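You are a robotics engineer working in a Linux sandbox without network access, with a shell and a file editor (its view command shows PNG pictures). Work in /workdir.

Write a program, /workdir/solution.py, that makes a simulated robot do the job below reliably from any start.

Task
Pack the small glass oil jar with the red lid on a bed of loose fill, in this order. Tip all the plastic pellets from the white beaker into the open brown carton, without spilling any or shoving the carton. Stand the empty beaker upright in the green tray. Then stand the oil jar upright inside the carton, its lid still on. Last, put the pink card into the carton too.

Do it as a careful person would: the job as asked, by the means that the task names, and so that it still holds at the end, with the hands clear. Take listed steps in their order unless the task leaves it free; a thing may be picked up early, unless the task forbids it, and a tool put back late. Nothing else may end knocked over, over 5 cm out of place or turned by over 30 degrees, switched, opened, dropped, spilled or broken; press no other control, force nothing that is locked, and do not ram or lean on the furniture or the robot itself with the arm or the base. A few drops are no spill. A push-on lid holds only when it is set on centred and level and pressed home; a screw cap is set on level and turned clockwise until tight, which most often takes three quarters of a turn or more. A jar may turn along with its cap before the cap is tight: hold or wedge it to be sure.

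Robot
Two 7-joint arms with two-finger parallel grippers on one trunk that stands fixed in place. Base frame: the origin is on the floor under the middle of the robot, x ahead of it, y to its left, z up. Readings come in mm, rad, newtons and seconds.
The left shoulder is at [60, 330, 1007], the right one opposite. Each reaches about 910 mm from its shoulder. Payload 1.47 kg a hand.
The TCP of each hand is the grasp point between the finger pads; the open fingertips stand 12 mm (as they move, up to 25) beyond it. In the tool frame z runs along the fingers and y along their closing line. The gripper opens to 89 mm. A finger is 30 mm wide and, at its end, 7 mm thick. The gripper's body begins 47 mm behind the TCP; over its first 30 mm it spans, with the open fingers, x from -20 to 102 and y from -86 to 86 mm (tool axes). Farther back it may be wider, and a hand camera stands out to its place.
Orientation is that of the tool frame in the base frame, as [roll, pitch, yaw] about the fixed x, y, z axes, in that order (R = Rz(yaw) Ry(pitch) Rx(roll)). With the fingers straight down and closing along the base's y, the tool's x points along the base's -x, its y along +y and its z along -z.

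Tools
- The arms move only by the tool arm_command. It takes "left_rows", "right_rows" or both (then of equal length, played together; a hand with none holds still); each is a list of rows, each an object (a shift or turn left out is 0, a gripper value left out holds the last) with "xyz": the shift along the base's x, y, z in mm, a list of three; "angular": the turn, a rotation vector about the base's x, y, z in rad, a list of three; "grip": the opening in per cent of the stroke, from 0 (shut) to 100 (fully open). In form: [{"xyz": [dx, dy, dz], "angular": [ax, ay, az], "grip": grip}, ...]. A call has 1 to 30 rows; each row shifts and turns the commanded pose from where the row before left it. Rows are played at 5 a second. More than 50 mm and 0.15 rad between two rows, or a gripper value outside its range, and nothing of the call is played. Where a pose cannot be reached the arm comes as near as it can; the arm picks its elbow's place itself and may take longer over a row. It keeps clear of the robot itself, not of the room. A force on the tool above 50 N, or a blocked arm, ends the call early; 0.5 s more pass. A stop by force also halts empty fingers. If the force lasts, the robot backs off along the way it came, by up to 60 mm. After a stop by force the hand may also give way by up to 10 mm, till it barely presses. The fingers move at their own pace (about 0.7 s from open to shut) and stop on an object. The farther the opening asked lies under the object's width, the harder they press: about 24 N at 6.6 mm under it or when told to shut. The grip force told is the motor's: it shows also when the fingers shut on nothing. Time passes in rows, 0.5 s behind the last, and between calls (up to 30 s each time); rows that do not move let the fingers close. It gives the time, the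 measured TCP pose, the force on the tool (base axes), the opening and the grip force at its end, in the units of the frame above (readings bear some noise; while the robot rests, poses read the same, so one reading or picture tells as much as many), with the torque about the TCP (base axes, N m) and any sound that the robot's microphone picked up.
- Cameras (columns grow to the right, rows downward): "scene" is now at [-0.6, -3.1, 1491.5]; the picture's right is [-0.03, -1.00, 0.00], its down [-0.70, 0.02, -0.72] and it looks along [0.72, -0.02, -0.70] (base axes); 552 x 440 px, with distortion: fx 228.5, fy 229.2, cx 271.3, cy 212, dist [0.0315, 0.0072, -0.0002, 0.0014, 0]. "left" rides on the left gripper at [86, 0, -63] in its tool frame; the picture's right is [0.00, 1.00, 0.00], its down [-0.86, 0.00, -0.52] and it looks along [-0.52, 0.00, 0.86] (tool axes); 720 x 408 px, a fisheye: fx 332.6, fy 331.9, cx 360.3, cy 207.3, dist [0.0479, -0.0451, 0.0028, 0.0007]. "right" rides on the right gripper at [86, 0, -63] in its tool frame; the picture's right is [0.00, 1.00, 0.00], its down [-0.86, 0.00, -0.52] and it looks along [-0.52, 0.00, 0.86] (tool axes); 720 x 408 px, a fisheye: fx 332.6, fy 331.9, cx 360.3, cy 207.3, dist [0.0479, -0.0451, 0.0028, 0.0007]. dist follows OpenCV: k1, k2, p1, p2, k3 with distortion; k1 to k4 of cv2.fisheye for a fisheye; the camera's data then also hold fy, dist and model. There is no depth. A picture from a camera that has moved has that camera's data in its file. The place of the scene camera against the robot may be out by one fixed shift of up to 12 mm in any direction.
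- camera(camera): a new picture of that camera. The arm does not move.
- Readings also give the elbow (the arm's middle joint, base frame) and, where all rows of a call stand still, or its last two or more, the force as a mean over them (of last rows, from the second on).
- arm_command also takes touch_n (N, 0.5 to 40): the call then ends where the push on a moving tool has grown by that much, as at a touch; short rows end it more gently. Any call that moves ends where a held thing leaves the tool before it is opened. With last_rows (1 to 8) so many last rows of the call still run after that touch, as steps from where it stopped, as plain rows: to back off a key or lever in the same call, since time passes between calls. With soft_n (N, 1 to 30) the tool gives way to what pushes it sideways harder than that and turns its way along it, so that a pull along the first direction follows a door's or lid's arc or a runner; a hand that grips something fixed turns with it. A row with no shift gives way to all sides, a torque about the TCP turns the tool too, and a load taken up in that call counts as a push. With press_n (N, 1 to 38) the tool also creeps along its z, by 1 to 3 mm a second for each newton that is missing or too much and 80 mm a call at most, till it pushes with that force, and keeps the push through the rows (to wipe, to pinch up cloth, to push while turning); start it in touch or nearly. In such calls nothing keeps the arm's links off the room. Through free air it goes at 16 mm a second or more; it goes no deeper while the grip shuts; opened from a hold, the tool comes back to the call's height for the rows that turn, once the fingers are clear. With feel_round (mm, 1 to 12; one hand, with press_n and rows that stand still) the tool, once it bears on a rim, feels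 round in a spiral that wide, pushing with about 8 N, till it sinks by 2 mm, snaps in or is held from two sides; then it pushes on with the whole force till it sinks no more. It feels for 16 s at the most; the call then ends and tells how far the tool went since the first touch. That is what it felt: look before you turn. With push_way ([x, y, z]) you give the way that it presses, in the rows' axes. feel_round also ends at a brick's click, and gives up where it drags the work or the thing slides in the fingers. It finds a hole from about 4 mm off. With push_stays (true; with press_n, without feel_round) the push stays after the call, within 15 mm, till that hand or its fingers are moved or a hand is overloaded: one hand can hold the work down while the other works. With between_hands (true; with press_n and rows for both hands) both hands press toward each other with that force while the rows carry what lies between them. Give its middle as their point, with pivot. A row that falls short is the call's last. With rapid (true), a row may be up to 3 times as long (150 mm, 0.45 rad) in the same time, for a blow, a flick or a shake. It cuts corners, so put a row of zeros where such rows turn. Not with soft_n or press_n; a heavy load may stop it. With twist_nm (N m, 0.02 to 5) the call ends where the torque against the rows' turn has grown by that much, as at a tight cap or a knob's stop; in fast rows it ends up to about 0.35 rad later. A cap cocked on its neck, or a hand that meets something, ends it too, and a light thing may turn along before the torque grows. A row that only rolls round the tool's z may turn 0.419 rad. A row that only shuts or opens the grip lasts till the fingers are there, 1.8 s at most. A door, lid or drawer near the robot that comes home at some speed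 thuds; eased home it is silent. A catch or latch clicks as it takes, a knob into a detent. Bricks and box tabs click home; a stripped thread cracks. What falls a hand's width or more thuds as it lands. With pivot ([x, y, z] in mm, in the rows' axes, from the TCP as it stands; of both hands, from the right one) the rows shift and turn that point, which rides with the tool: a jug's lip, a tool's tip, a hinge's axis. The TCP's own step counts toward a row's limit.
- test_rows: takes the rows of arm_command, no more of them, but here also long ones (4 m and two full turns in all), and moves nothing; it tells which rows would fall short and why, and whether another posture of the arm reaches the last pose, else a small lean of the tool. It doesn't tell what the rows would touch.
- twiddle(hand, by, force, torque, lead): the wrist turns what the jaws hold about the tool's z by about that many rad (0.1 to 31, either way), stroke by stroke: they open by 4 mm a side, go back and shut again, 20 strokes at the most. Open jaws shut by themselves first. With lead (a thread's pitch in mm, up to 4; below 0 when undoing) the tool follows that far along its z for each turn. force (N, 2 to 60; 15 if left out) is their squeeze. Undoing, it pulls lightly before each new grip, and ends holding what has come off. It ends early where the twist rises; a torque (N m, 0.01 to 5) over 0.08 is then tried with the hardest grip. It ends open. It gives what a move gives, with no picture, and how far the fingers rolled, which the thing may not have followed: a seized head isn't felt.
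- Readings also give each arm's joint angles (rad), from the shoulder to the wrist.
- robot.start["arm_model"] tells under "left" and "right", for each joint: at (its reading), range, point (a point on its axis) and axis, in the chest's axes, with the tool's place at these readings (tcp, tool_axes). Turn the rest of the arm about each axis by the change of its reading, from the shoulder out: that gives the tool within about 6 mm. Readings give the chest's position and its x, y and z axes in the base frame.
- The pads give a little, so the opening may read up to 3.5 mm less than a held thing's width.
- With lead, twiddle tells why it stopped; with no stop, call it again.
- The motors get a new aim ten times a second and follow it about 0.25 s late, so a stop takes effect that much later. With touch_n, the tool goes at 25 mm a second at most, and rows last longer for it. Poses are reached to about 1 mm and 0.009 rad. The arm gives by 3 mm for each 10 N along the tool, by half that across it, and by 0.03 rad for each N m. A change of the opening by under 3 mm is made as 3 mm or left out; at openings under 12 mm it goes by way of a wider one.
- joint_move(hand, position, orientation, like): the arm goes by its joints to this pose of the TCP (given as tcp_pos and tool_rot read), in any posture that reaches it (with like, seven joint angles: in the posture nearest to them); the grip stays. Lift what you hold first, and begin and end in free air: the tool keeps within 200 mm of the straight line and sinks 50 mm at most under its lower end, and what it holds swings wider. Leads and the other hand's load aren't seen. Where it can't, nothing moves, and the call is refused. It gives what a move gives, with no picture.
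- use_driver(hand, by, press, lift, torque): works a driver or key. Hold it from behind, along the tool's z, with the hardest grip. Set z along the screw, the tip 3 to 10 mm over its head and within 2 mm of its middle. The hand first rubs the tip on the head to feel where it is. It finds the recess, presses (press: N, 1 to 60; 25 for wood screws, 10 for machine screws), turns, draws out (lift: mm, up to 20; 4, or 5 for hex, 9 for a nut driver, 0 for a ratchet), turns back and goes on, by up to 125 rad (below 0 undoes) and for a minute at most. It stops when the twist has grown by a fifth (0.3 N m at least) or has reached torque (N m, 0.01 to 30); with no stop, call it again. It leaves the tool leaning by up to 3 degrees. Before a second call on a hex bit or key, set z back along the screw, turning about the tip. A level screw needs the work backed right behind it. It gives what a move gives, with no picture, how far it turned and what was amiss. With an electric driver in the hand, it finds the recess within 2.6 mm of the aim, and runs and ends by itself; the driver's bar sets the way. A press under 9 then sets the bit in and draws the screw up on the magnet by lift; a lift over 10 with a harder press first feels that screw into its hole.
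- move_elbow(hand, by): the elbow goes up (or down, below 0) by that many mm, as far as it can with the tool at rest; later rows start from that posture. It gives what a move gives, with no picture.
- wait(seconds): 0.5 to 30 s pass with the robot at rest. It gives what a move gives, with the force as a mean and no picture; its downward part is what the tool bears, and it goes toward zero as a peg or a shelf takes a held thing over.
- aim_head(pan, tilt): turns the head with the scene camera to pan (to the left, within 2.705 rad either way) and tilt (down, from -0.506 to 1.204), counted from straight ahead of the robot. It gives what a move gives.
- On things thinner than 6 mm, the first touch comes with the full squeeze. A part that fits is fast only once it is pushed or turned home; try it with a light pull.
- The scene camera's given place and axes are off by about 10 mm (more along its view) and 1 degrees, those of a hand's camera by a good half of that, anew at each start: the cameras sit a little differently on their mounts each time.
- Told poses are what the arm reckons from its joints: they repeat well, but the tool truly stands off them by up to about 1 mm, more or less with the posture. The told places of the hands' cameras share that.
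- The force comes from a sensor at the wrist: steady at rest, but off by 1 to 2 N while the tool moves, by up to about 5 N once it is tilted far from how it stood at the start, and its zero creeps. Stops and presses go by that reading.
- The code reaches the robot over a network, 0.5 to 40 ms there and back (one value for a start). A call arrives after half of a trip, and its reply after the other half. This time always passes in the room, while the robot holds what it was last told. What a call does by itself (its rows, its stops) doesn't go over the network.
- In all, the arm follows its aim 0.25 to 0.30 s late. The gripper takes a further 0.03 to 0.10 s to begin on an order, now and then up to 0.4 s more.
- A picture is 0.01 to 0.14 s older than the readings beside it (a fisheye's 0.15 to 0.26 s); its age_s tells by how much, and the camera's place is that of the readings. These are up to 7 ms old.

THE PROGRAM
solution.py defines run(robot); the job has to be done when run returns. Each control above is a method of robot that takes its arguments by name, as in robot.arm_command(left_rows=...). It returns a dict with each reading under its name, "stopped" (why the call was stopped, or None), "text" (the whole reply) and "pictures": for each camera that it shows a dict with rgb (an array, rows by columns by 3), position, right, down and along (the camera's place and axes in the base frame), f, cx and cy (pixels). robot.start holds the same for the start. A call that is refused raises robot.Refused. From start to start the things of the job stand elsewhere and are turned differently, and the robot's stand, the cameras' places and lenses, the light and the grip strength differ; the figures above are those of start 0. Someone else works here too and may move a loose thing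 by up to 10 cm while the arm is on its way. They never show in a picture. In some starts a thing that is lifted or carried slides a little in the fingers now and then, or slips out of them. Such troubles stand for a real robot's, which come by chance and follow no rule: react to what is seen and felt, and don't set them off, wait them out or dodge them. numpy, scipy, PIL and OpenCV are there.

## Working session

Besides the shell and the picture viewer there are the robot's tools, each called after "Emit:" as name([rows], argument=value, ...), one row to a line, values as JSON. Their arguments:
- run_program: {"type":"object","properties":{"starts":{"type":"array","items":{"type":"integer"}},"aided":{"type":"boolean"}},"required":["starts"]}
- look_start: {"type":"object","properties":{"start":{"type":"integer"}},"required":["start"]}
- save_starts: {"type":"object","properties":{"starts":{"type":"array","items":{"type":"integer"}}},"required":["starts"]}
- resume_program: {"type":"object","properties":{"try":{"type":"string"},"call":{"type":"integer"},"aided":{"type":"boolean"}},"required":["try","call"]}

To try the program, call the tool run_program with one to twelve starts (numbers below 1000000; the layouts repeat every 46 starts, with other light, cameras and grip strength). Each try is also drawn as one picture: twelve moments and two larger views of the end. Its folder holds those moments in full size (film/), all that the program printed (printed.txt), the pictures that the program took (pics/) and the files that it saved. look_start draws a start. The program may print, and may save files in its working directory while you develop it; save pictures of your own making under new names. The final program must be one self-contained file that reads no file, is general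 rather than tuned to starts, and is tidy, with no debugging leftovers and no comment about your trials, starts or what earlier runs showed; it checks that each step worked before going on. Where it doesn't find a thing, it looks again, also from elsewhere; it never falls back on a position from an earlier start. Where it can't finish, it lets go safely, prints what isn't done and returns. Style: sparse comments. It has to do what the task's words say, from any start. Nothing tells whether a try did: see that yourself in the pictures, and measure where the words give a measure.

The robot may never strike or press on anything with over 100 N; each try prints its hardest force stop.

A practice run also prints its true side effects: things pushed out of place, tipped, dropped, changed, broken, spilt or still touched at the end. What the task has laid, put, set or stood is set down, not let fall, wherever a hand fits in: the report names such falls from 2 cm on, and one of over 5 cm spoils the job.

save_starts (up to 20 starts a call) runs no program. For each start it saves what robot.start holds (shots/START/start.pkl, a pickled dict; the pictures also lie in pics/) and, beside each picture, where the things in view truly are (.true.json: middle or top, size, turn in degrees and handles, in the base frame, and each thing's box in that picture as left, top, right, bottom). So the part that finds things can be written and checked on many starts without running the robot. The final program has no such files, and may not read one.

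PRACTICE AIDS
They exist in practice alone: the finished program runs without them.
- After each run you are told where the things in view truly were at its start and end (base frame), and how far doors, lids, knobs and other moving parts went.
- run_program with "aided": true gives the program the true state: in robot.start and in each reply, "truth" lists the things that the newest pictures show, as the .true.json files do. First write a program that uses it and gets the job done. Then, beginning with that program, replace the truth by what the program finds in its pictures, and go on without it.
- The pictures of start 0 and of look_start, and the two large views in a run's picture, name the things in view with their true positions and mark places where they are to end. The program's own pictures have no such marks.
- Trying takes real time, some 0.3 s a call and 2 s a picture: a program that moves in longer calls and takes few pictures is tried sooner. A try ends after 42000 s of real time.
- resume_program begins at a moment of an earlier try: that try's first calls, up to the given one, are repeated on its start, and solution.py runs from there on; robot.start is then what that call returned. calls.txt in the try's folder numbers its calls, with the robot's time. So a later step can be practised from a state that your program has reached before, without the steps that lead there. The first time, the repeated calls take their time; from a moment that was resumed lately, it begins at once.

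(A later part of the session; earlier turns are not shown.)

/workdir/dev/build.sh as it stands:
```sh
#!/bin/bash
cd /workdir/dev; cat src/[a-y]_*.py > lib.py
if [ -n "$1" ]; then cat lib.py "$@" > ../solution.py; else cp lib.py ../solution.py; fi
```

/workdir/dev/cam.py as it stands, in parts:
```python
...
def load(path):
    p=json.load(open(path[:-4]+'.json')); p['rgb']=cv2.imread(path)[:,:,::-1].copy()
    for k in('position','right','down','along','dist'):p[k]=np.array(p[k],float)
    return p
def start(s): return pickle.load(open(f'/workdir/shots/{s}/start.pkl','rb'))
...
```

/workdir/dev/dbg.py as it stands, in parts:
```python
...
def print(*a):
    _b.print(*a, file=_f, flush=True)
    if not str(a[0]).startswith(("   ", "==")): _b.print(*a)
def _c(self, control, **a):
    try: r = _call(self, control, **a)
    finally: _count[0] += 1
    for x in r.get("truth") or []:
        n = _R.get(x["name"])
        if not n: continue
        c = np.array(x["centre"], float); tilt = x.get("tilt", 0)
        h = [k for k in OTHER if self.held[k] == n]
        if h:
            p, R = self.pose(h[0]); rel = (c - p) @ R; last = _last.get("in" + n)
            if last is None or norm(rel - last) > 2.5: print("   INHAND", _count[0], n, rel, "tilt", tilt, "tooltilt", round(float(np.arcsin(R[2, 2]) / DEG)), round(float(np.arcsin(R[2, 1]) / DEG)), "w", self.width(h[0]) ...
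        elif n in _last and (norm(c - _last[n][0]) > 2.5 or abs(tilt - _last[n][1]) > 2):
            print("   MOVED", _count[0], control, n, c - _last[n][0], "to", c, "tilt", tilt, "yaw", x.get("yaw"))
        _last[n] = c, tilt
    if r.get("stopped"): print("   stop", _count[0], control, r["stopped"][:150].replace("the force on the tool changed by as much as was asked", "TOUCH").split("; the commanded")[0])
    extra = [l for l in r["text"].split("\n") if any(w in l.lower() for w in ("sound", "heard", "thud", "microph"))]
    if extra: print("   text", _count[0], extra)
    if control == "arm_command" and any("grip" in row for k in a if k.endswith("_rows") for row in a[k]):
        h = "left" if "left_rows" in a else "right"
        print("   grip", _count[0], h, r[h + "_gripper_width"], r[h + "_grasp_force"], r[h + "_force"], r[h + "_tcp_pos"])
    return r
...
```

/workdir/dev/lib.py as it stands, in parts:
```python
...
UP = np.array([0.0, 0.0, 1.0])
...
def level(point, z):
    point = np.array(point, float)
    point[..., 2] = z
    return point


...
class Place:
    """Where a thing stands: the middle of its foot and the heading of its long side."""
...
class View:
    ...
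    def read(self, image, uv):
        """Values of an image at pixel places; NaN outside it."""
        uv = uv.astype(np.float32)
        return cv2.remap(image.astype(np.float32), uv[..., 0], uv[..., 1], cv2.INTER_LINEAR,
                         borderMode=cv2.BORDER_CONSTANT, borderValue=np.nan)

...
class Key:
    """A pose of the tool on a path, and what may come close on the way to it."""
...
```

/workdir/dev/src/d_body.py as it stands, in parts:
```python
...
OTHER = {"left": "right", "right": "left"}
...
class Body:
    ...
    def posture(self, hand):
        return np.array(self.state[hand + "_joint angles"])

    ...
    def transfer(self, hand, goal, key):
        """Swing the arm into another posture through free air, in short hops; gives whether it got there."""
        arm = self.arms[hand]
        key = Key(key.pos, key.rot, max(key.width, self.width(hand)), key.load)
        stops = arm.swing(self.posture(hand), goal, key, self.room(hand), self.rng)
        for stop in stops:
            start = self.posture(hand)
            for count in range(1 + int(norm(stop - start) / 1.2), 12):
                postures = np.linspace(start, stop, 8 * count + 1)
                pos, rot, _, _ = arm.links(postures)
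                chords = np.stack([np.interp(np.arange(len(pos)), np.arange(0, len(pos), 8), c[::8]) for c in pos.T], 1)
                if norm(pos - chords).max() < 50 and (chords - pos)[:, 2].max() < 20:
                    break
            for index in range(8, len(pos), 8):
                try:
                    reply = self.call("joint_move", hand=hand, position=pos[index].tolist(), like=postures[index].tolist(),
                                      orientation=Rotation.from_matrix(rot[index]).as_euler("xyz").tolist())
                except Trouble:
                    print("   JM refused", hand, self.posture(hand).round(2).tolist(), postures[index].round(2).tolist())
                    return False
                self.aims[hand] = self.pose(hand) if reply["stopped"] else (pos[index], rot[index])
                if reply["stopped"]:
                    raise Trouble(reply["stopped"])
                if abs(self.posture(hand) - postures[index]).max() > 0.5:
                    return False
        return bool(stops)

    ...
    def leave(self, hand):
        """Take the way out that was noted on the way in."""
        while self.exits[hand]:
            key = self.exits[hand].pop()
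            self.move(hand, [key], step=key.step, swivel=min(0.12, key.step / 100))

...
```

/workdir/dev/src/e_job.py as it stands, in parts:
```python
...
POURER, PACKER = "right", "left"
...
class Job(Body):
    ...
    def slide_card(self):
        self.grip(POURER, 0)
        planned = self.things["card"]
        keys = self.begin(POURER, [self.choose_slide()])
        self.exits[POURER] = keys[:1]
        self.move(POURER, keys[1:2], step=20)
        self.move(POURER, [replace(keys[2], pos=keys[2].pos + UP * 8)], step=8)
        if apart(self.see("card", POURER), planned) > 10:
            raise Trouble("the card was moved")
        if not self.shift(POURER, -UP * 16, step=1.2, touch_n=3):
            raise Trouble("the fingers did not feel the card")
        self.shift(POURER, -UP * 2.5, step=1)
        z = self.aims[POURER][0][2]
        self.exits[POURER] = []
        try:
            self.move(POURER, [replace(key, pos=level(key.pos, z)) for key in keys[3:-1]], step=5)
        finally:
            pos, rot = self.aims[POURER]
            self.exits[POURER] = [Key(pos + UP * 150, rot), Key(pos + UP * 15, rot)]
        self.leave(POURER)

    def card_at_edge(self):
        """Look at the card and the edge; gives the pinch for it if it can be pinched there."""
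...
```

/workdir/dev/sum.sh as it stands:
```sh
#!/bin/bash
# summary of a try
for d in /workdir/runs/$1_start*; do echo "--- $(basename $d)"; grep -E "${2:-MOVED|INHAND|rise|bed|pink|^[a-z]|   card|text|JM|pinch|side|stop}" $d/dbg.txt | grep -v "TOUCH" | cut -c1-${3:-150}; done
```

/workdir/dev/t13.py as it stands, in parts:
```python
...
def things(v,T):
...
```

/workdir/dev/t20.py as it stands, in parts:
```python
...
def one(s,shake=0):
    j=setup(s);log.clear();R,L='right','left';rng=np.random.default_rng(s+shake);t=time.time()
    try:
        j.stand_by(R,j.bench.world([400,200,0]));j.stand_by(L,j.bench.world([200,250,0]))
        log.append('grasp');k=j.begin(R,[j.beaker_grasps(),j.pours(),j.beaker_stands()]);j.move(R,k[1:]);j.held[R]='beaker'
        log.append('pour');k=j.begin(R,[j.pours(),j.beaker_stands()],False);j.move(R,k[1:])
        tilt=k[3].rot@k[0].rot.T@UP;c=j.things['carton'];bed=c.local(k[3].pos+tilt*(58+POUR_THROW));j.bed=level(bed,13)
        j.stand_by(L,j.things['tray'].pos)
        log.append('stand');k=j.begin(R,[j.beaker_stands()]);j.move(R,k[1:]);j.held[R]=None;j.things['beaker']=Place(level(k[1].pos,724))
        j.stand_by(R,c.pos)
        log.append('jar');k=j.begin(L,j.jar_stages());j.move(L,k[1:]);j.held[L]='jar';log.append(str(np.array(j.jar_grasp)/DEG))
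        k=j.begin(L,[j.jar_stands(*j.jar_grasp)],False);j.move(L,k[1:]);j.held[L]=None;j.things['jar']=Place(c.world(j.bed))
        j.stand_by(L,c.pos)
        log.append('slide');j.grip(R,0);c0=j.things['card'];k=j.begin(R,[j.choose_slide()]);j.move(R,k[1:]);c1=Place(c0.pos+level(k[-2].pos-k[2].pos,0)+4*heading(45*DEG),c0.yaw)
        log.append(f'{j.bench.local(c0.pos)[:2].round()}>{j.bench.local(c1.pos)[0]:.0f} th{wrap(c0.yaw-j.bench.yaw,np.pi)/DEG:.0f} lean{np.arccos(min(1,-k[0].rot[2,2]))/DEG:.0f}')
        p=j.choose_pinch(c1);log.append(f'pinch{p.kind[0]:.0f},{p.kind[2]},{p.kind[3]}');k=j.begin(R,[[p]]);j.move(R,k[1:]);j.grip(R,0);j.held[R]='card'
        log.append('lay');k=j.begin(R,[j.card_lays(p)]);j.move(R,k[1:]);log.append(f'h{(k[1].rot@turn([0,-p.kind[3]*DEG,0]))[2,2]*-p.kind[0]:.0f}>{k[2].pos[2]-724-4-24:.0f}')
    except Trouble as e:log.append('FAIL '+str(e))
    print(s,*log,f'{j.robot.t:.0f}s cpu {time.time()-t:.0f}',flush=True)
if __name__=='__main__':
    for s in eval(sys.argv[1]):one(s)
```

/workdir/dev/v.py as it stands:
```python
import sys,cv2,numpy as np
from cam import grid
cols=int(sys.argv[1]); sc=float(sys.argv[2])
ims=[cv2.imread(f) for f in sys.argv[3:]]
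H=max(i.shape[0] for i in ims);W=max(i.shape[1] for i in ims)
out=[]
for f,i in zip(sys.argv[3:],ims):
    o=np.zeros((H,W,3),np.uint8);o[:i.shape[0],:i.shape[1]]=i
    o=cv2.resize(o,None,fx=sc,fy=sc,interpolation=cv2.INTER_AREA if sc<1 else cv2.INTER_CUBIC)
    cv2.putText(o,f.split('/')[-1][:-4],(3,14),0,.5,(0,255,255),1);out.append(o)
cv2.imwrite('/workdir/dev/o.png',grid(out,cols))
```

Emit:
run_program(starts=[3,5,6,8], aided=true)

```text
start 3: the program ran to its end; ended at 287 s after 170 calls; force stops 0; side effects: none; picture: runs/022_start3/film.png
truly, at the start (base frame, mm): pellet beaker middle [629.0, -59.0, 785.0], turned 101.0 degrees; packing carton middle [532.0, 117.0, 780.0], turned -138.0 degrees; tray middle [759.0, -356.0, 737.0], turned 154.0 degrees; oil jar middle [652.0, 349.0, 782.0], turned -125.0 degrees; lot card middle [482.0, -162.0, 721.0], turned 111.0 degrees
truly, at the end (base frame, mm): pellet beaker middle [763.0, -351.0, 789.0], turned 39.0 degrees; packing carton middle [532.0, 117.0, 780.0], turned -138.0 degrees; tray middle [759.0, -356.0, 737.0], turned 154.0 degrees; oil jar middle [575.0, 165.0, 798.0], turned -174.0 degrees; lot card middle [505.0, 97.0, 731.0], turned 135.0 degrees; lid middle [575.0, 165.0, 864.0], turned -174.0 degrees; brass contact middle [707.0, 28.0, 727.0], turned -142.0 degrees; brass contact middle [767.0, 217.0, 727.0], turned 102.0 degrees; brass contact middle [792.0, 28.0, 727.0], turned -135.0 degrees; brass contact middle [757.0, -63.0, 727.0], turned -134.0 degrees; brass contact middle [794.0, 256.0, 727.0], turned -54.0 degrees; brass contact middle [836.0, 218.0, 727.0], turned 50.0 degrees; work lamp plug middle [641.0, 490.0, 860.0], turned 45.0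 degrees; brass contact middle [857.0, 176.0, 727.0], turned -7.0 degrees
pack_card: the card or the bench's edge does not show
Done.

start 5: the program ran to its end; ended at 256 s after 149 calls; force stops 0; side effects: none; picture: runs/022_start5/film.png
truly, at the start (base frame, mm): pellet beaker middle [679.0, -45.0, 785.0], turned -58.0 degrees; packing carton middle [436.0, 22.0, 780.0], turned -51.0 degrees; tray middle [793.0, -315.0, 737.0], turned 158.0 degrees; oil jar middle [733.0, 329.0, 782.0], turned -83.0 degrees; lot card middle [607.0, -178.0, 721.0], turned -2.0 degrees
truly, at the end (base frame, mm): pellet beaker middle [795.0, -310.0, 789.0], turned -107.0 degrees; packing carton middle [436.0, 22.0, 780.0], turned -51.0 degrees; tray middle [793.0, -315.0, 737.0], turned 158.0 degrees; oil jar middle [469.0, -26.0, 798.0], turned -124.0 degrees; lot card middle [396.0, 68.0, 726.0], turned 35.0 degrees; lid middle [469.0, -26.0, 864.0], turned -124.0 degrees; brass contact middle [742.0, 64.0, 727.0], turned -142.0 degrees
Done.

start 6: the program ran to its end; ended at 278 s after 153 calls; force stops 0; side effects: none; picture: runs/022_start6/film.png
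truly, at the start (base frame, mm): pellet beaker middle [629.0, -230.0, 785.0], turned 172.0 degrees; packing carton middle [407.0, 84.0, 780.0], turned -97.0 degrees; tray middle [860.0, -455.0, 737.0], turned -67.0 degrees; oil jar middle [535.0, 286.0, 782.0], turned -33.0 degrees; lot card middle [509.0, -148.0, 721.0], turned -152.0 degrees; lid middle [535.0, 286.0, 849.0], turned -33.0 degrees
truly, at the end (base frame, mm): pellet beaker middle [865.0, -458.0, 789.0], turned 141.0 degrees; packing carton middle [407.0, 84.0, 780.0], turned -97.0 degrees; tray middle [860.0, -455.0, 737.0], turned -67.0 degrees; oil jar middle [418.0, 143.0, 798.0], turned -55.0 degrees; lot card middle [400.0, 28.0, 726.0], turned 25.0 degrees; lid middle [417.0, 142.0, 865.0], turned -55.0 degrees; brass contact middle [707.0, 28.0, 727.0], turned -142.0 degrees
pack_card: the card was moved
Done.

start 8: the program ran to its end; ended at 371 s after 210 calls; force stops 0; side effects: none; picture: runs/022_start8/film.png
truly, at the start (base frame, mm): pellet beaker middle [602.0, -147.0, 785.0], turned 13.0 degrees; packing carton middle [527.0, 195.0, 780.0], turned -43.0 degrees; tray middle [823.0, -295.0, 737.0], turned 133.0 degrees; oil jar middle [691.0, 338.0, 782.0], turned 130.0 degrees; lot card middle [493.0, -61.0, 721.0], turned -165.0 degrees
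truly, at the end (base frame, mm): pellet beaker middle [830.0, -300.0, 789.0], turned 24.0 degrees; packing carton middle [527.0, 195.0, 780.0], turned -43.0 degrees; tray middle [821.0, -294.0, 737.0], turned 133.0 degrees; oil jar middle [582.0, 148.0, 798.0], turned 154.0 degrees; lot card middle [460.0, 212.0, 726.0], turned -42.0 degrees; lid middle [582.0, 147.0, 864.0], turned 154.0 degrees; brass contact middle [742.0, 64.0, 727.0], turned -142.0 degrees; work lamp plug middle [677.0, 526.0, 860.0], turned 45.0 degrees; brass contact middle [802.0, 252.0, 727.0], turned 102.0 degrees; brass contact middle [830.0, 291.0, 727.0], turned -54.0 degrees
pack_card: the card or the bench's edge does not show
pack_card: the right arm finds no clear way
pack_card: the fingers met something before the card
Done.
```

```bash
cd /workdir/dev; ./sum.sh 022 "MOVED|INHAND|rise|bed|pink|^[a-z]|   card|text|JM|pinch|side|stop|edge" 170
```

```text
--- 022_start3
   side 0.64 111.37804179847079
   edge 0.14 -44.75 187.79864787547672
   INHAND 34 beaker [-6.  -0.3  6.8] tilt 0 tooltilt -12 0 w 84.0
   bed 0.92548966 [62.  6.  9.] 9363.824
   INHAND 84 jar [ 0.9 -0.1 35.8] tilt 0 tooltilt -90 0 w 55.2
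   jar rise 1.2999999999999545 lean 0.9301993404325773
   edge 0.49 -45.0 186.01711817829934
   card [347.4  40.    0. ] -23.537428350522386
   MOVED 114 arm_command card [  68. -102.    0.] to [ 550. -264.  721.] tilt 0 yaw 112.0
pack_card: the card or the bench's edge does not show
   edge 0.31 -45.0 183.51711817829934
   card [466.5  15.2   0. ] -22.486766645192425
   pinch (np.float64(76.0), np.float64(127.0), -90, 0) [39.5 -0.  75.1] 2.490442800080923
   INHAND 151 card [40.   0.5 38.4] tilt 0 tooltilt 0 90 w 2.4
   card rise 2.684596833837304
   INHAND 165 card [40.  -5.9 39.7] tilt 58 tooltilt -67 23 w 22.0
   MOVED 166 arm_command card [-14.  -9. -26.] to [505.  97. 731.] tilt 8 yaw 135.0
   pink 0.8658754338479072
--- 022_start5
   side 0.62 112.61940777125602
   edge 0.0 -42.0 228.96887213447837
   INHAND 35 beaker [-6.4  0.1  5.1] tilt 1 tooltilt -12 0 w 83.2
   JM 67 right from [-0.35, 0.25, 0.02, 1.82, 1.4, 1.31, -1.33] like [-0.46, -0.07, 0.16, 1.89, 1.05, 1.46, -0.36] got [-0.31, -0.07, 0.02, 1.89, 1.04, 1.44, -0.35]
   bed 0.8741507 [58. -6.  9.] 7946.707
   INHAND 86 jar [-2.4  0.5 35.1] tilt 0 tooltilt -90 0 w 55.6
   jar rise 0.5 lean 1.0985201639031437
   edge 0.56 -45.0 235.98737341529164
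   card [441.6  67.2   0. ] 43.02217845011612
   MOVED 116 arm_command card [-34. -36.   0.] to [ 573. -214.  721.] tilt 0 yaw -1.0
   edge 0.22 -44.75 235.48737817493125
   card [443.1  18.    0. ] 43.684702912796034
   pinch (np.float64(76.0), np.float64(127.0), 90, 15) [18.5  0.  81.1] 2.8806551028788467
   INHAND 129 card [29.4  0.  44.1] tilt 0 tooltilt 0 -90 w 2.4
   card rise 1.1836403951386956
   INHAND 144 card [29.   6.  45.5] tilt 59 tooltilt -63 -23 w 22.0
   MOVED 145 arm_command card [  4.  -9. -31.] to [396.  68. 726.] tilt 0 yaw 35.0
   pink 0.774354165587443
--- 022_start6
   side 0.32 116.98378853914956
   edge 0.06 -44.74999999999999 186.27995753993488
   INHAND 32 beaker [-7.6 -0.2  4.9] tilt 0 tooltilt -12 0 w 85.1
   INHAND 57 beaker [-2.3  0.4  4.8] tilt 0 tooltilt -12 0 w 82.9
   bed 0.8424986 [62. -4.  9.] 7737.3203
   INHAND 78 jar [ 0.2  0.4 35.9] tilt 0 tooltilt -90 0 w 55.7
   jar rise 2.1000000000000227 lean 1.9338106116135532
   edge 0.74 -44.5 185.5104564562262
   card [336.9  69.    0. ] 72.70009622528441
   MOVED 103 arm_command card [ 50. -33.   0.] to [ 559. -181.  721.] tilt 0 yaw -151.0
pack_card: the card was moved
   edge 0.9 -44.5 185.55038997322492
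   card [397.4  83.3   0. ] 73.70636492018586
   MOVED 123 arm_command card [-44. -48.   0.] to [ 516. -229.  721.] tilt 0 yaw -150.0
   edge 0.49 -44.74999999999999 184.05356238277164
   card [400.4  16.4   0. ] 74.93593017586703
   pinch (np.float64(127.0), np.float64(76.0), -90, 15) [-19.3  -0.  122.6] 3.018889774588738
   INHAND 137 card [-4.2  0.3 62.8] tilt 0 tooltilt 0 90 w 2.6
   card rise 1.7318109179520889
   INHAND 148 card [-4.3 -5.  62.6] tilt 57 tooltilt -58 28 w 22.1
   MOVED 149 arm_command card [ 21.  11. -52.] to [400.  28. 726.] tilt 0 yaw 25.0
   pink 0.7526625796467054
--- 022_start8
   side 0.29 113.61940777125594
   edge 0.27 -44.5 236.48687841512583
   MOVED 29 arm_command beaker [ 3. -2.  0.] to [ 605. -149.  785.] tilt 0 yaw 13.0
   INHAND 31 beaker [-5.6 -0.2  7.1] tilt 0 tooltilt -12 0 w 84.1
   INHAND 32 beaker [-0.8  0.3  4.8] tilt 1 tooltilt -12 0 w 82.4
   INHAND 44 beaker [ 2.4 -0.6  4. ] tilt 70 tooltilt -4 70 w 82.1
   INHAND 57 beaker [4.3 1.3 4.3] tilt 0 tooltilt -12 0 w 88.7
   bed 0.8535182 [70.  0.  9.] 7593.129
   INHAND 77 jar [-1.9  0.2 36.6] tilt 0 tooltilt -90 0 w 55.6
   jar rise 1.7999999999999545 lean 1.1117502691510077
   edge 0.83 -45.0 236.69109061488996
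   card [278.8  69.3   0. ] 59.62414105777685
   MOVED 107 arm_command card [  68. -113.    0.] to [ 561. -174.  721.] tilt 0 yaw -164.0
   MOVED 108 arm_command card [ 41. -68.   0.] to [ 602. -242.  721.] tilt 0 yaw -165.0
pack_card: the card or the bench's edge does not show
   edge 0.51 -45.0 236.19109061489002
   card [483.9  17.8   0. ] 59.49612052227221
   pinch (np.float64(127.0), np.float64(76.0), 90, 0) [ 14.    0.  132.5] 2.700712124724226
   JM refused right [1.03, -0.45, -1.08, 2.52, 1.35, 1.23, -0.87] [1.41, -0.67, -1.6, 2.66, 1.94, 1.22, -1.56]
   JM refused right [1.03, -0.45, -1.08, 2.52, 1.35, 1.23, -0.87] [1.46, -0.59, -1.62, 2.67, 1.97, 1.28, -1.5]
   JM refused right [1.03, -0.45, -1.08, 2.52, 1.35, 1.23, -0.87] [1.38, -0.69, -1.59, 2.66, 1.93, 1.22, -1.58]
pack_card: the right arm finds no clear way
   edge 0.71 -45.0 236.6910906148899
   card [484.2  18.1   0. ] 59.61398104090427
   pinch (np.float64(127.0), np.float64(76.0), 90, 0) [ 14.    0.  132.7] 2.660509889948429
   JM refused right [1.29, -0.23, -1.24, 2.38, 1.49, 1.44, -0.66] [1.64, -0.46, -1.72, 2.61, 2.05, 1.39, -1.36]
pack_card: the fingers met something before the card
   edge 0.64 -45.24999999999999 234.69110965344845
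   card [484.3  18.5   0. ] 58.9815126919475
   pinch (np.float64(127.0), np.float64(76.0), 90, 0) [ 14.    0.  133.9] 2.077054974128701
   MOVED 190 arm_command card [-1.  0.  3.] to [ 601. -243.  724.] tilt 0 yaw -165.0
   INHAND 191 card [12.2 -1.  70.5] tilt 1 tooltilt 0 -90 w 2.3
   INHAND 198 card [ 9.2 -1.2 74.4] tilt 61 tooltilt -62 -28 w 2.3
   card rise 5.949219251872023
   INHAND 205 card [ 6.7  4.5 77. ] tilt 57 tooltilt -62 -28 w 22.0
   MOVED 206 arm_command card [ 12. -15. -52.] to [460. 212. 726.] tilt 0 yaw -42.0
   pink 0.5710830656858682
```

View /workdir/runs/022_start8/film.png

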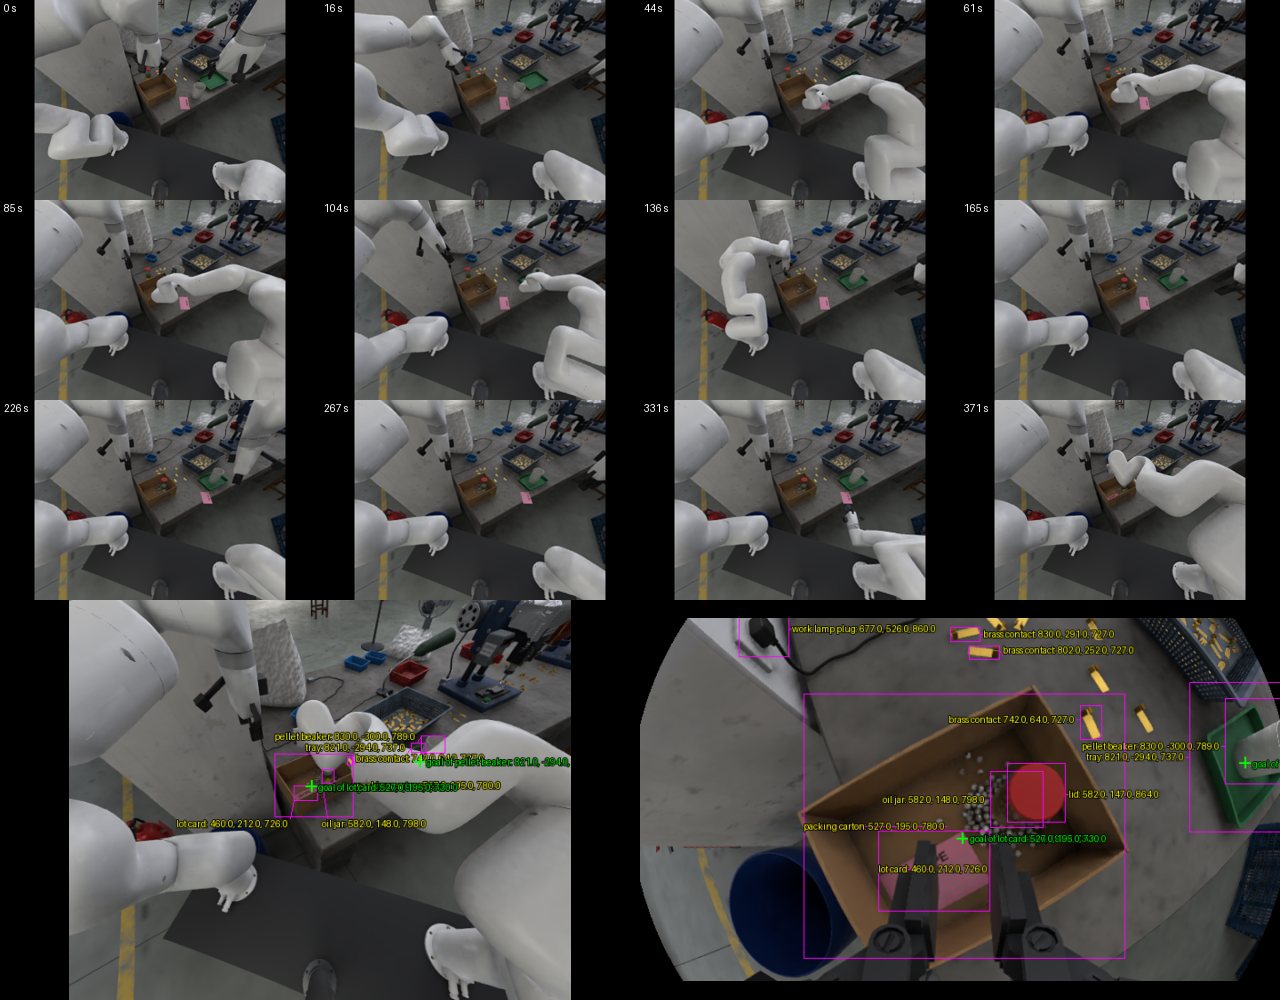

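```bash
cd /workdir/runs/022_start8; sed -n '/step pack_card/,$p' dbg.txt | grep -v "   plan" | cut -c1-220; grep -n -i "refus" calls.txt | cut -c1-400 | head; sed -n 150,190p calls.txt | cut -c1-200
```

```text
   step pack_card at call 92
   look 95 t=166 from [ 321. -381. 1214.] carton [-0.1  1.7] tray [5.2 0.8] beaker [-0.5  0.3] jar [ 0.7 -1.3] card [2.8 0.2]
   look 98 t=171 from [ 478.  -76. 1043.] jar [ 0.7 -1.3] card [0.8 0. ]
   edge 0.83 -45.0 236.69109061488996
   card [278.8  69.3   0. ] 59.62414105777685
   grip 99 right 0.0 20.0 [-0.1, -0.5, -0.2] [457.6, -44.1, 940.1]
   look 104 t=191 from [ 566. -110.  821.] card [-0. -0.]
   stop 105 arm_command stopped in row 9 (right hand): TOUCH
   MOVED 107 arm_command card [  68. -113.    0.] to [ 561. -174.  721.] tilt 0 yaw -164.0
   MOVED 108 arm_command card [ 41. -68.   0.] to [ 602. -242.  721.] tilt 0 yaw -165.0
   look 113 t=213 from [ 475.  -77. 1044.] jar [ 0.7 -1.3]
pack_card: the card or the bench's edge does not show
   look 118 t=218 from [ 475.  -77. 1044.] jar [ 0.7 -1.3]
   look 120 t=219 from [ 313.  382. 1215.] carton [-0.1  1.7] jar [ 0.7 -1.3]
   look 123 t=224 from [ 430. -222. 1235.] tray [ 4.3 -0.8] beaker [-0.5  0.3] card [ 1.2 -0.7]
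   look 128 t=232 from [ 623. -222. 1043.] card [0.  0.1]
   edge 0.51 -45.0 236.19109061489002
   card [483.9  17.8   0. ] 59.49612052227221
   pinch (np.float64(127.0), np.float64(76.0), 90, 0) [ 14.    0.  132.5] 2.700712124724226
   grip 129 right 30.1 0.0 [-0.1, -0.3, -0.4] [603.8, -202.0, 936.8]
   JM refused right [1.03, -0.45, -1.08, 2.52, 1.35, 1.23, -0.87] [1.41, -0.67, -1.6, 2.66, 1.94, 1.22, -1.56]
   JM refused right [1.03, -0.45, -1.08, 2.52, 1.35, 1.23, -0.87] [1.46, -0.59, -1.62, 2.67, 1.97, 1.28, -1.5]
   JM refused right [1.03, -0.45, -1.08, 2.52, 1.35, 1.23, -0.87] [1.38, -0.69, -1.59, 2.66, 1.93, 1.22, -1.58]
pack_card: the right arm finds no clear way
   look 141 t=249 from [ 518. -219. 1092.] carton [-0.1  1.7] jar [ 0.7 -1.3]
   look 143 t=251 from [ 313.  382. 1215.] carton [-0.1  1.7] jar [ 0.7 -1.3]
   look 148 t=256 from [ 430. -221. 1234.] carton [-0.1  1.7] beaker [-0.5  0.3] jar [ 0.7 -1.3] card [-0.1 -1.9]
   look 157 t=272 from [ 622. -222. 1043.] beaker [-0.4  0. ] card [0.8 0.5]
   edge 0.71 -45.0 236.6910906148899
   card [484.2  18.1   0. ] 59.61398104090427
   pinch (np.float64(127.0), np.float64(76.0), 90, 0) [ 14.    0.  132.7] 2.660509889948429
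   grip 158 right 30.1 0.0 [-0.2, -0.6, -0.2] [614.1, -185.2, 940.6]
   JM refused right [1.29, -0.23, -1.24, 2.38, 1.49, 1.44, -0.66] [1.64, -0.46, -1.72, 2.61, 2.05, 1.39, -1.36]
   look 170 t=292 from [ 462. -355.  854.] card [-1.6  0.3]
   stop 172 arm_command stopped in row 11 (right hand): TOUCH
pack_card: the fingers met something before the card
   look 180 t=308 from [ 462. -354.  854.] card [-1.2  0.6]
   look 183 t=315 from [ 619. -225. 1044.] beaker [-0.7 -1.4] card [-0.2 -0.7]
   edge 0.64 -45.24999999999999 234.69110965344845
   card [484.3  18.5   0. ] 58.9815126919475
   pinch (np.float64(127.0), np.float64(76.0), 90, 0) [ 14.    0.  133.9] 2.077054974128701
   grip 184 right 30.1 0.0 [-0.2, -0.2, -0.2] [625.9, -251.8, 937.5]
   look 187 t=329 from [ 460. -353.  855.] card [-1.2  0.6]
   MOVED 190 arm_command card [-1.  0.  3.] to [ 601. -243.  724.] tilt 0 yaw -165.0
   grip 190 right 2.3 24.7 [-0.3, -0.2, -0.1] [530.1, -247.6, 722.8]
   INHAND 191 card [12.2 -1.  70.5] tilt 1 tooltilt 0 -90 w 2.3
   INHAND 198 card [ 9.2 -1.2 74.4] tilt 61 tooltilt -62 -28 w 2.3
   look 200 t=350 from [ 313.  382. 1215.] carton [-0.1  1.7]
   stop 204 arm_command stopped in row 22 (right hand): TOUCH
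   card rise 5.949219251872023
   INHAND 205 card [ 6.7  4.5 77. ] tilt 57 tooltilt -62 -28 w 22.0
   grip 205 right 22.0 0.0 [0.0, -0.1, 0.0] [467.3, 200.2, 848.0]
   MOVED 206 arm_command card [ 12. -15. -52.] to [460. 212. 726.] tilt 0 yaw -42.0
   look 210 t=371 from [ 525.  199. 1114.] carton [0.  0.4] tray [ 4.3 -0.8] jar [ 0.5 -1.4]
   pink 0.5710830656858682
Done.
150 265.3 s joint_move
151 267.0 s joint_move
152 270.6 s arm_command
153 271.7 s wait
154 271.7 s camera
155 277.7 s arm_command
156 279.3 s joint_move
157 280.9 s joint_move
158 282.5 s joint_move
159 284.1 s joint_move
160 285.7 s joint_move
161 287.1 s joint_move
162 288.5 s joint_move
163 289.8 s joint_move
164 291.3 s joint_move
165 292.3 s wait
166 292.4 s camera
167 295.1 s arm_command
168 298.2 s arm_command
169 299.3 s wait
170 300.3 s wait
171 301.9 s arm_command
172 303.7 s arm_command
173 305.5 s arm_command
174 306.8 s arm_command
175 307.8 s wait
176 307.8 s camera
177 313.6 s arm_command
178 314.7 s wait
179 314.7 s camera
180 321.8 s arm_command
181 327.5 s arm_command
182 328.6 s wait
183 328.6 s camera
184 331.4 s arm_command
185 334.2 s arm_command
186 335.6 s arm_command
187 336.8 s arm_command
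188 340.2 s arm_command
189 341.3 s wait
190 341.3 s camera
```

```bash
cd /workdir/runs/022_start8; sed -n '1,/step pack_card/p' dbg.txt | cut -c1-220; python -c "
import pickle;s=pickle.load(open('/workdir/shots/0/start.pkl','rb'));print(s['arm_model']['right']['range'])"
```

```text
== finding the things 0.0
   step survey at call 0
   look 0 t=0 from [ 260.  167. 1210.] carton [-2.7  3.1] tray [-3.1  0.5] beaker [ 6.9 -2.8] jar [-0.7  1.6] card [-0.4  1.1]
   look 0 t=0 from [ 276. -151. 1232.] carton [-2.7  3.1] tray [3.2 0.7] beaker [-0.4  0.2] jar [-0.7  1.6] card [ 0.8 -0.3]
   plan [3] (0.45, [-0.2, -0.5, 0.1, 2.0, 0.2, 1.6, 2.3]) (0.1s)
   look 7 t=12 from [ 320. -382. 1214.] carton [-2.7  3.1] tray [ 4.9 -2.5] beaker [ 1.6 -2.9] jar [-0.7  1.6] card [ 2.  -2.4]
   plan [14] (0.03, 'direct') (0.2s)
   look 10 t=18 from [ 448.  235. 1159.] carton [0.4 0.8] jar [-0.   1.6] card [ 3.2 -1.7]
   side 0.29 113.61940777125594
   edge 0.27 -44.5 236.48687841512583
   plan [3] (0.42, [-0.4, -0.5, 0.3, 2.0, 0.1, 1.7, 2.2]) (0.1s)
   look 16 t=27 from [ 313.  382. 1216.] carton [0.4 0.8] tray [ 4.9 -2.5] beaker [ 1.6 -2.9] jar [-1.6  0.9] card [ 3.2 -1.7]
== tipping the pellets into the carton 27.1
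   step pour at call 16
   grip 17 right 88.7 0.1 [-0.1, -0.1, 0.0] [387.8, -313.9, 1160.4]
   look 19 t=30 from [ 320. -382. 1214.] carton [0.4 0.8] tray [ 5.1 -3.1] beaker [ 1.8 -3.4] jar [-1.6  0.9] card [ 2.3 -2.8]
   plan [19, 20, 49] (1.48, 'direct') (3.7s)
   look 22 t=40 from [ 499.  -54. 1036.] tray [ 3.8 -2.7] beaker [0.6 1.1]
   look 25 t=44 from [513. -63. 907.] beaker [0.2 0.8]
   look 28 t=47 from [543. -90. 899.] beaker [0.4 0.5]
   MOVED 29 arm_command beaker [ 3. -2.  0.] to [ 605. -149.  785.] tilt 0 yaw 13.0
   grip 30 right 84.1 19.3 [-0.2, 0.1, -0.2] [602.2, -145.7, 791.8]
   INHAND 31 beaker [-5.6 -0.2  7.1] tilt 0 tooltilt -12 0 w 84.1
   INHAND 32 beaker [-0.8  0.3  4.8] tilt 1 tooltilt -12 0 w 82.4
   plan [20, 49] (1.27, 'direct') (0.5s)
   look 37 t=61 from [ 313.  383. 1216.] carton [0.4 0.8] jar [-1.7  1.2] card [-2.1  1.3]
   INHAND 44 beaker [ 2.4 -0.6  4. ] tilt 70 tooltilt -4 70 w 82.1
== standing the beaker in the tray 84.7
   step stand_beaker at call 48
   plan [3] (0.01, 'direct') (0.0s)
   plan [49] (0.16, 'direct') (0.4s)
   look 52 t=92 from [ 313.  385. 1213.] carton [0.4 0.8] tray [ 3.8 -2.7] jar [-0.7  1.5] card [-1.8  1.9]
   stop 56 arm_command stopped in row 30 (right hand): TOUCH
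   INHAND 57 beaker [4.3 1.3 4.3] tilt 0 tooltilt -12 0 w 88.7
   grip 57 right 88.7 0.1 [0.1, -0.5, -0.2] [826.1, -297.5, 785.7]
   look 61 t=110 from [ 719. -240. 1040.] beaker [-0.5  0.3]
== standing the jar in the carton 110.0
   step pack_jar at call 61
   plan [3] (0.14, 'direct') (0.1s)
   plan [14] (0.05, 'direct') (0.2s)
   look 65 t=121 from [ 528.  199. 1121.] carton [2.3 0.8] tray [ 5.8 -3.7] jar [3.6 2.4]
   bed 0.8535182 [70.  0.  9.] 7593.129
   grip 66 left 88.7 0.1 [-0.1, 0.2, 0.2] [507.4, 175.9, 1008.5]
   look 68 t=123 from [ 528.  199. 1121.] carton [2.3 0.8] tray [ 5.8 -3.7] jar [3.6 2.4]
   plan [13, 13] (0.18, 'direct') (1.4s)
   plan [13, 13] (0.16, 'direct') (1.0s)
   plan [13, 13] (0.16, 'direct') (1.0s)
   look 71 t=131 from [ 691.  433. 1049.] carton [2.3 0.8] jar [1.1 1.1]
   look 74 t=134 from [690. 432. 953.] carton [2.3 0.8] jar [1.2 0.9]
   grip 76 left 55.6 28.3 [-0.1, -0.2, 0.3] [692.7, 339.6, 819.4]
   INHAND 77 jar [-1.9  0.2 36.6] tilt 0 tooltilt -90 0 w 55.6
   plan [13] (0.06, 'direct') (0.0s)
   look 83 t=146 from [ 321. -381. 1214.] carton [2.3 0.8] tray [5.5 0.8] beaker [-0.5  0.3] card [2.9 0.3]
   stop 87 arm_command stopped in row 26 (left hand): TOUCH
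   grip 88 left 76.0 0.1 [0.1, 0.0, 0.5] [581.8, 148.8, 832.7]
   look 92 t=162 from [ 539.  231. 1042.] carton [-0.1  1.7] tray [5.5 0.8] jar [ 0.7 -1.3] card [-2. -1.]
   jar rise 1.7999999999999545 lean 1.1117502691510077
== putting the card into the carton 161.9
   step pack_card at call 92
[[-3.05433, 3.05433], [-2.02458, 2.05949], [-3.05433, 3.05433], [-0.05236, 3.15905], [-3.05433, 3.05433], [-1.65806, 3.10669], [-3.05433, 3.05433]]
```

```bash
cd /workdir/dev; ls ../runs/022_start8/pics | grep png | tr '\n' ' '; grep -n camera ../runs/022_start8/calls.txt | head -20 | tr '\n' ' '; du -sh ../runs; df -h /workdir | tail -1
```

```text
000_left.png 000_right.png 000_scene.png 009_right.png 013_left.png 020_left.png 024_right.png 028_right.png 032_right.png 035_right.png 043_right.png 047_left.png 049_right.png 062_right.png 067_left.png 069_right.png 079_right.png 084_left.png 087_left.png 091_left.png 094_left.png 101_left.png 105_right.png 107_left.png 115_left.png 119_right.png 122_right.png 129_right.png 140_right.png 145_right.png 147_left.png 150_right.png 156_right.png 170_right.png 172_left.png 178_right.png 188_right.png 202_right.png 213_right.png 217_right.png 221_right.png 229_right.png 236_left.png 238_right.png 247_right.png 7:7 12.1 s camera 10:10 17.5 s camera 16:16 27.1 s camera 19:19 29.8 s camera 22:22 39.8 s camera 25:25 44.4 s camera 28:28 47.4 s camera 34:34 57.5 s camera 37:37 61.5 s camera 39:39 63.1 s camera 48:48 84.7 s camera 52:52 92.2 s camera 54:54 93.9 s camera 61:61 110.0 s camera 65:65 120.7 s camera 68:68 123.0 s camera 71:71 130.7 s camera 74:74 134.4 s camera 80:80 143.0 s camera 83:83 146.6 s camera 958M	../runs
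/dev/vda        252G  2.6G   79G   4% /
```

```bash
cd /workdir/dev; R=../runs/022_start8/pics; python v.py 3 0.8 $R/035_right.png $R/043_right.png $R/049_right.png $R/062_right.png $R/069_right.png $R/079_right.png $R/101_left.png $R/229_right.png $R/238_right.png
```

```text
(no output)
```

View /workdir/dev/o.png

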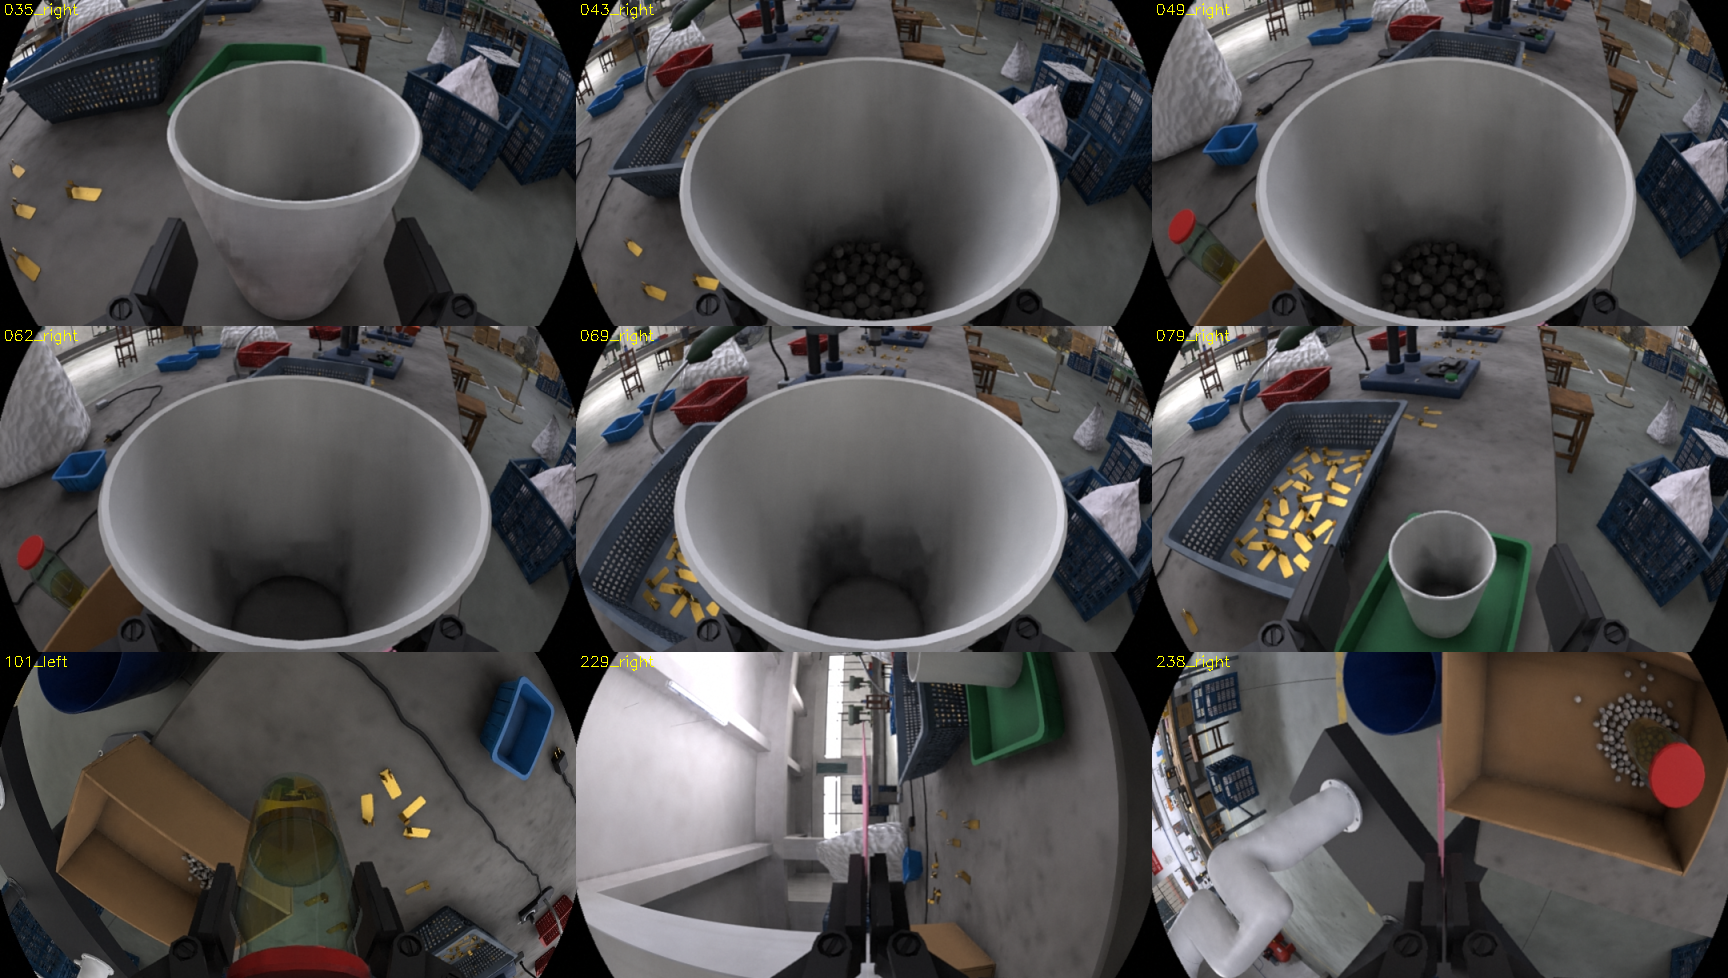

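```bash
cd /workdir/dev; python - <<'EOF'
import re
p='src/e_job.py';s=open(p).read()
s=s.replace("""            self.exits[POURER] = [Key(pos + UP * 150, rot), Key(pos + UP * 15, rot)]
        self.leave(POURER)
""","""            self.exits[POURER] = [Key(pos + UP * 150, rot), Key(pos + UP * 15, rot)]
            self.things["card"] = Place(planned.pos + level(pos - keys[2].pos, 0), planned.yaw, np.inf)
        self.leave(POURER)
""")
open(p,'w').write(s)
p='src/d_body.py';s=open(p).read()
s=s.replace("""                except Trouble:
                    print("   JM refused", hand, self.posture(hand).round(2).tolist(), postures[index].round(2).tolist())
""","""                except Trouble as e:
                    print("   JM refused", hand, self.posture(hand).round(2).tolist(), postures[index].round(2).tolist(), e)
""")
open(p,'w').write(s)
p='dbg.py';s=open(p).read()
s=s.replace(""".split("; the commanded")[0])""",""".split("; the commanded")[0], [(r[h + "_force"], r[h + "_ft_torque"], r[h + "_tcp_pos"]) for h in OTHER if h + "_rows" in a])""")
open(p,'w').write(s)
EOF
./build.sh dbg.py
```

```text
(no output)
```

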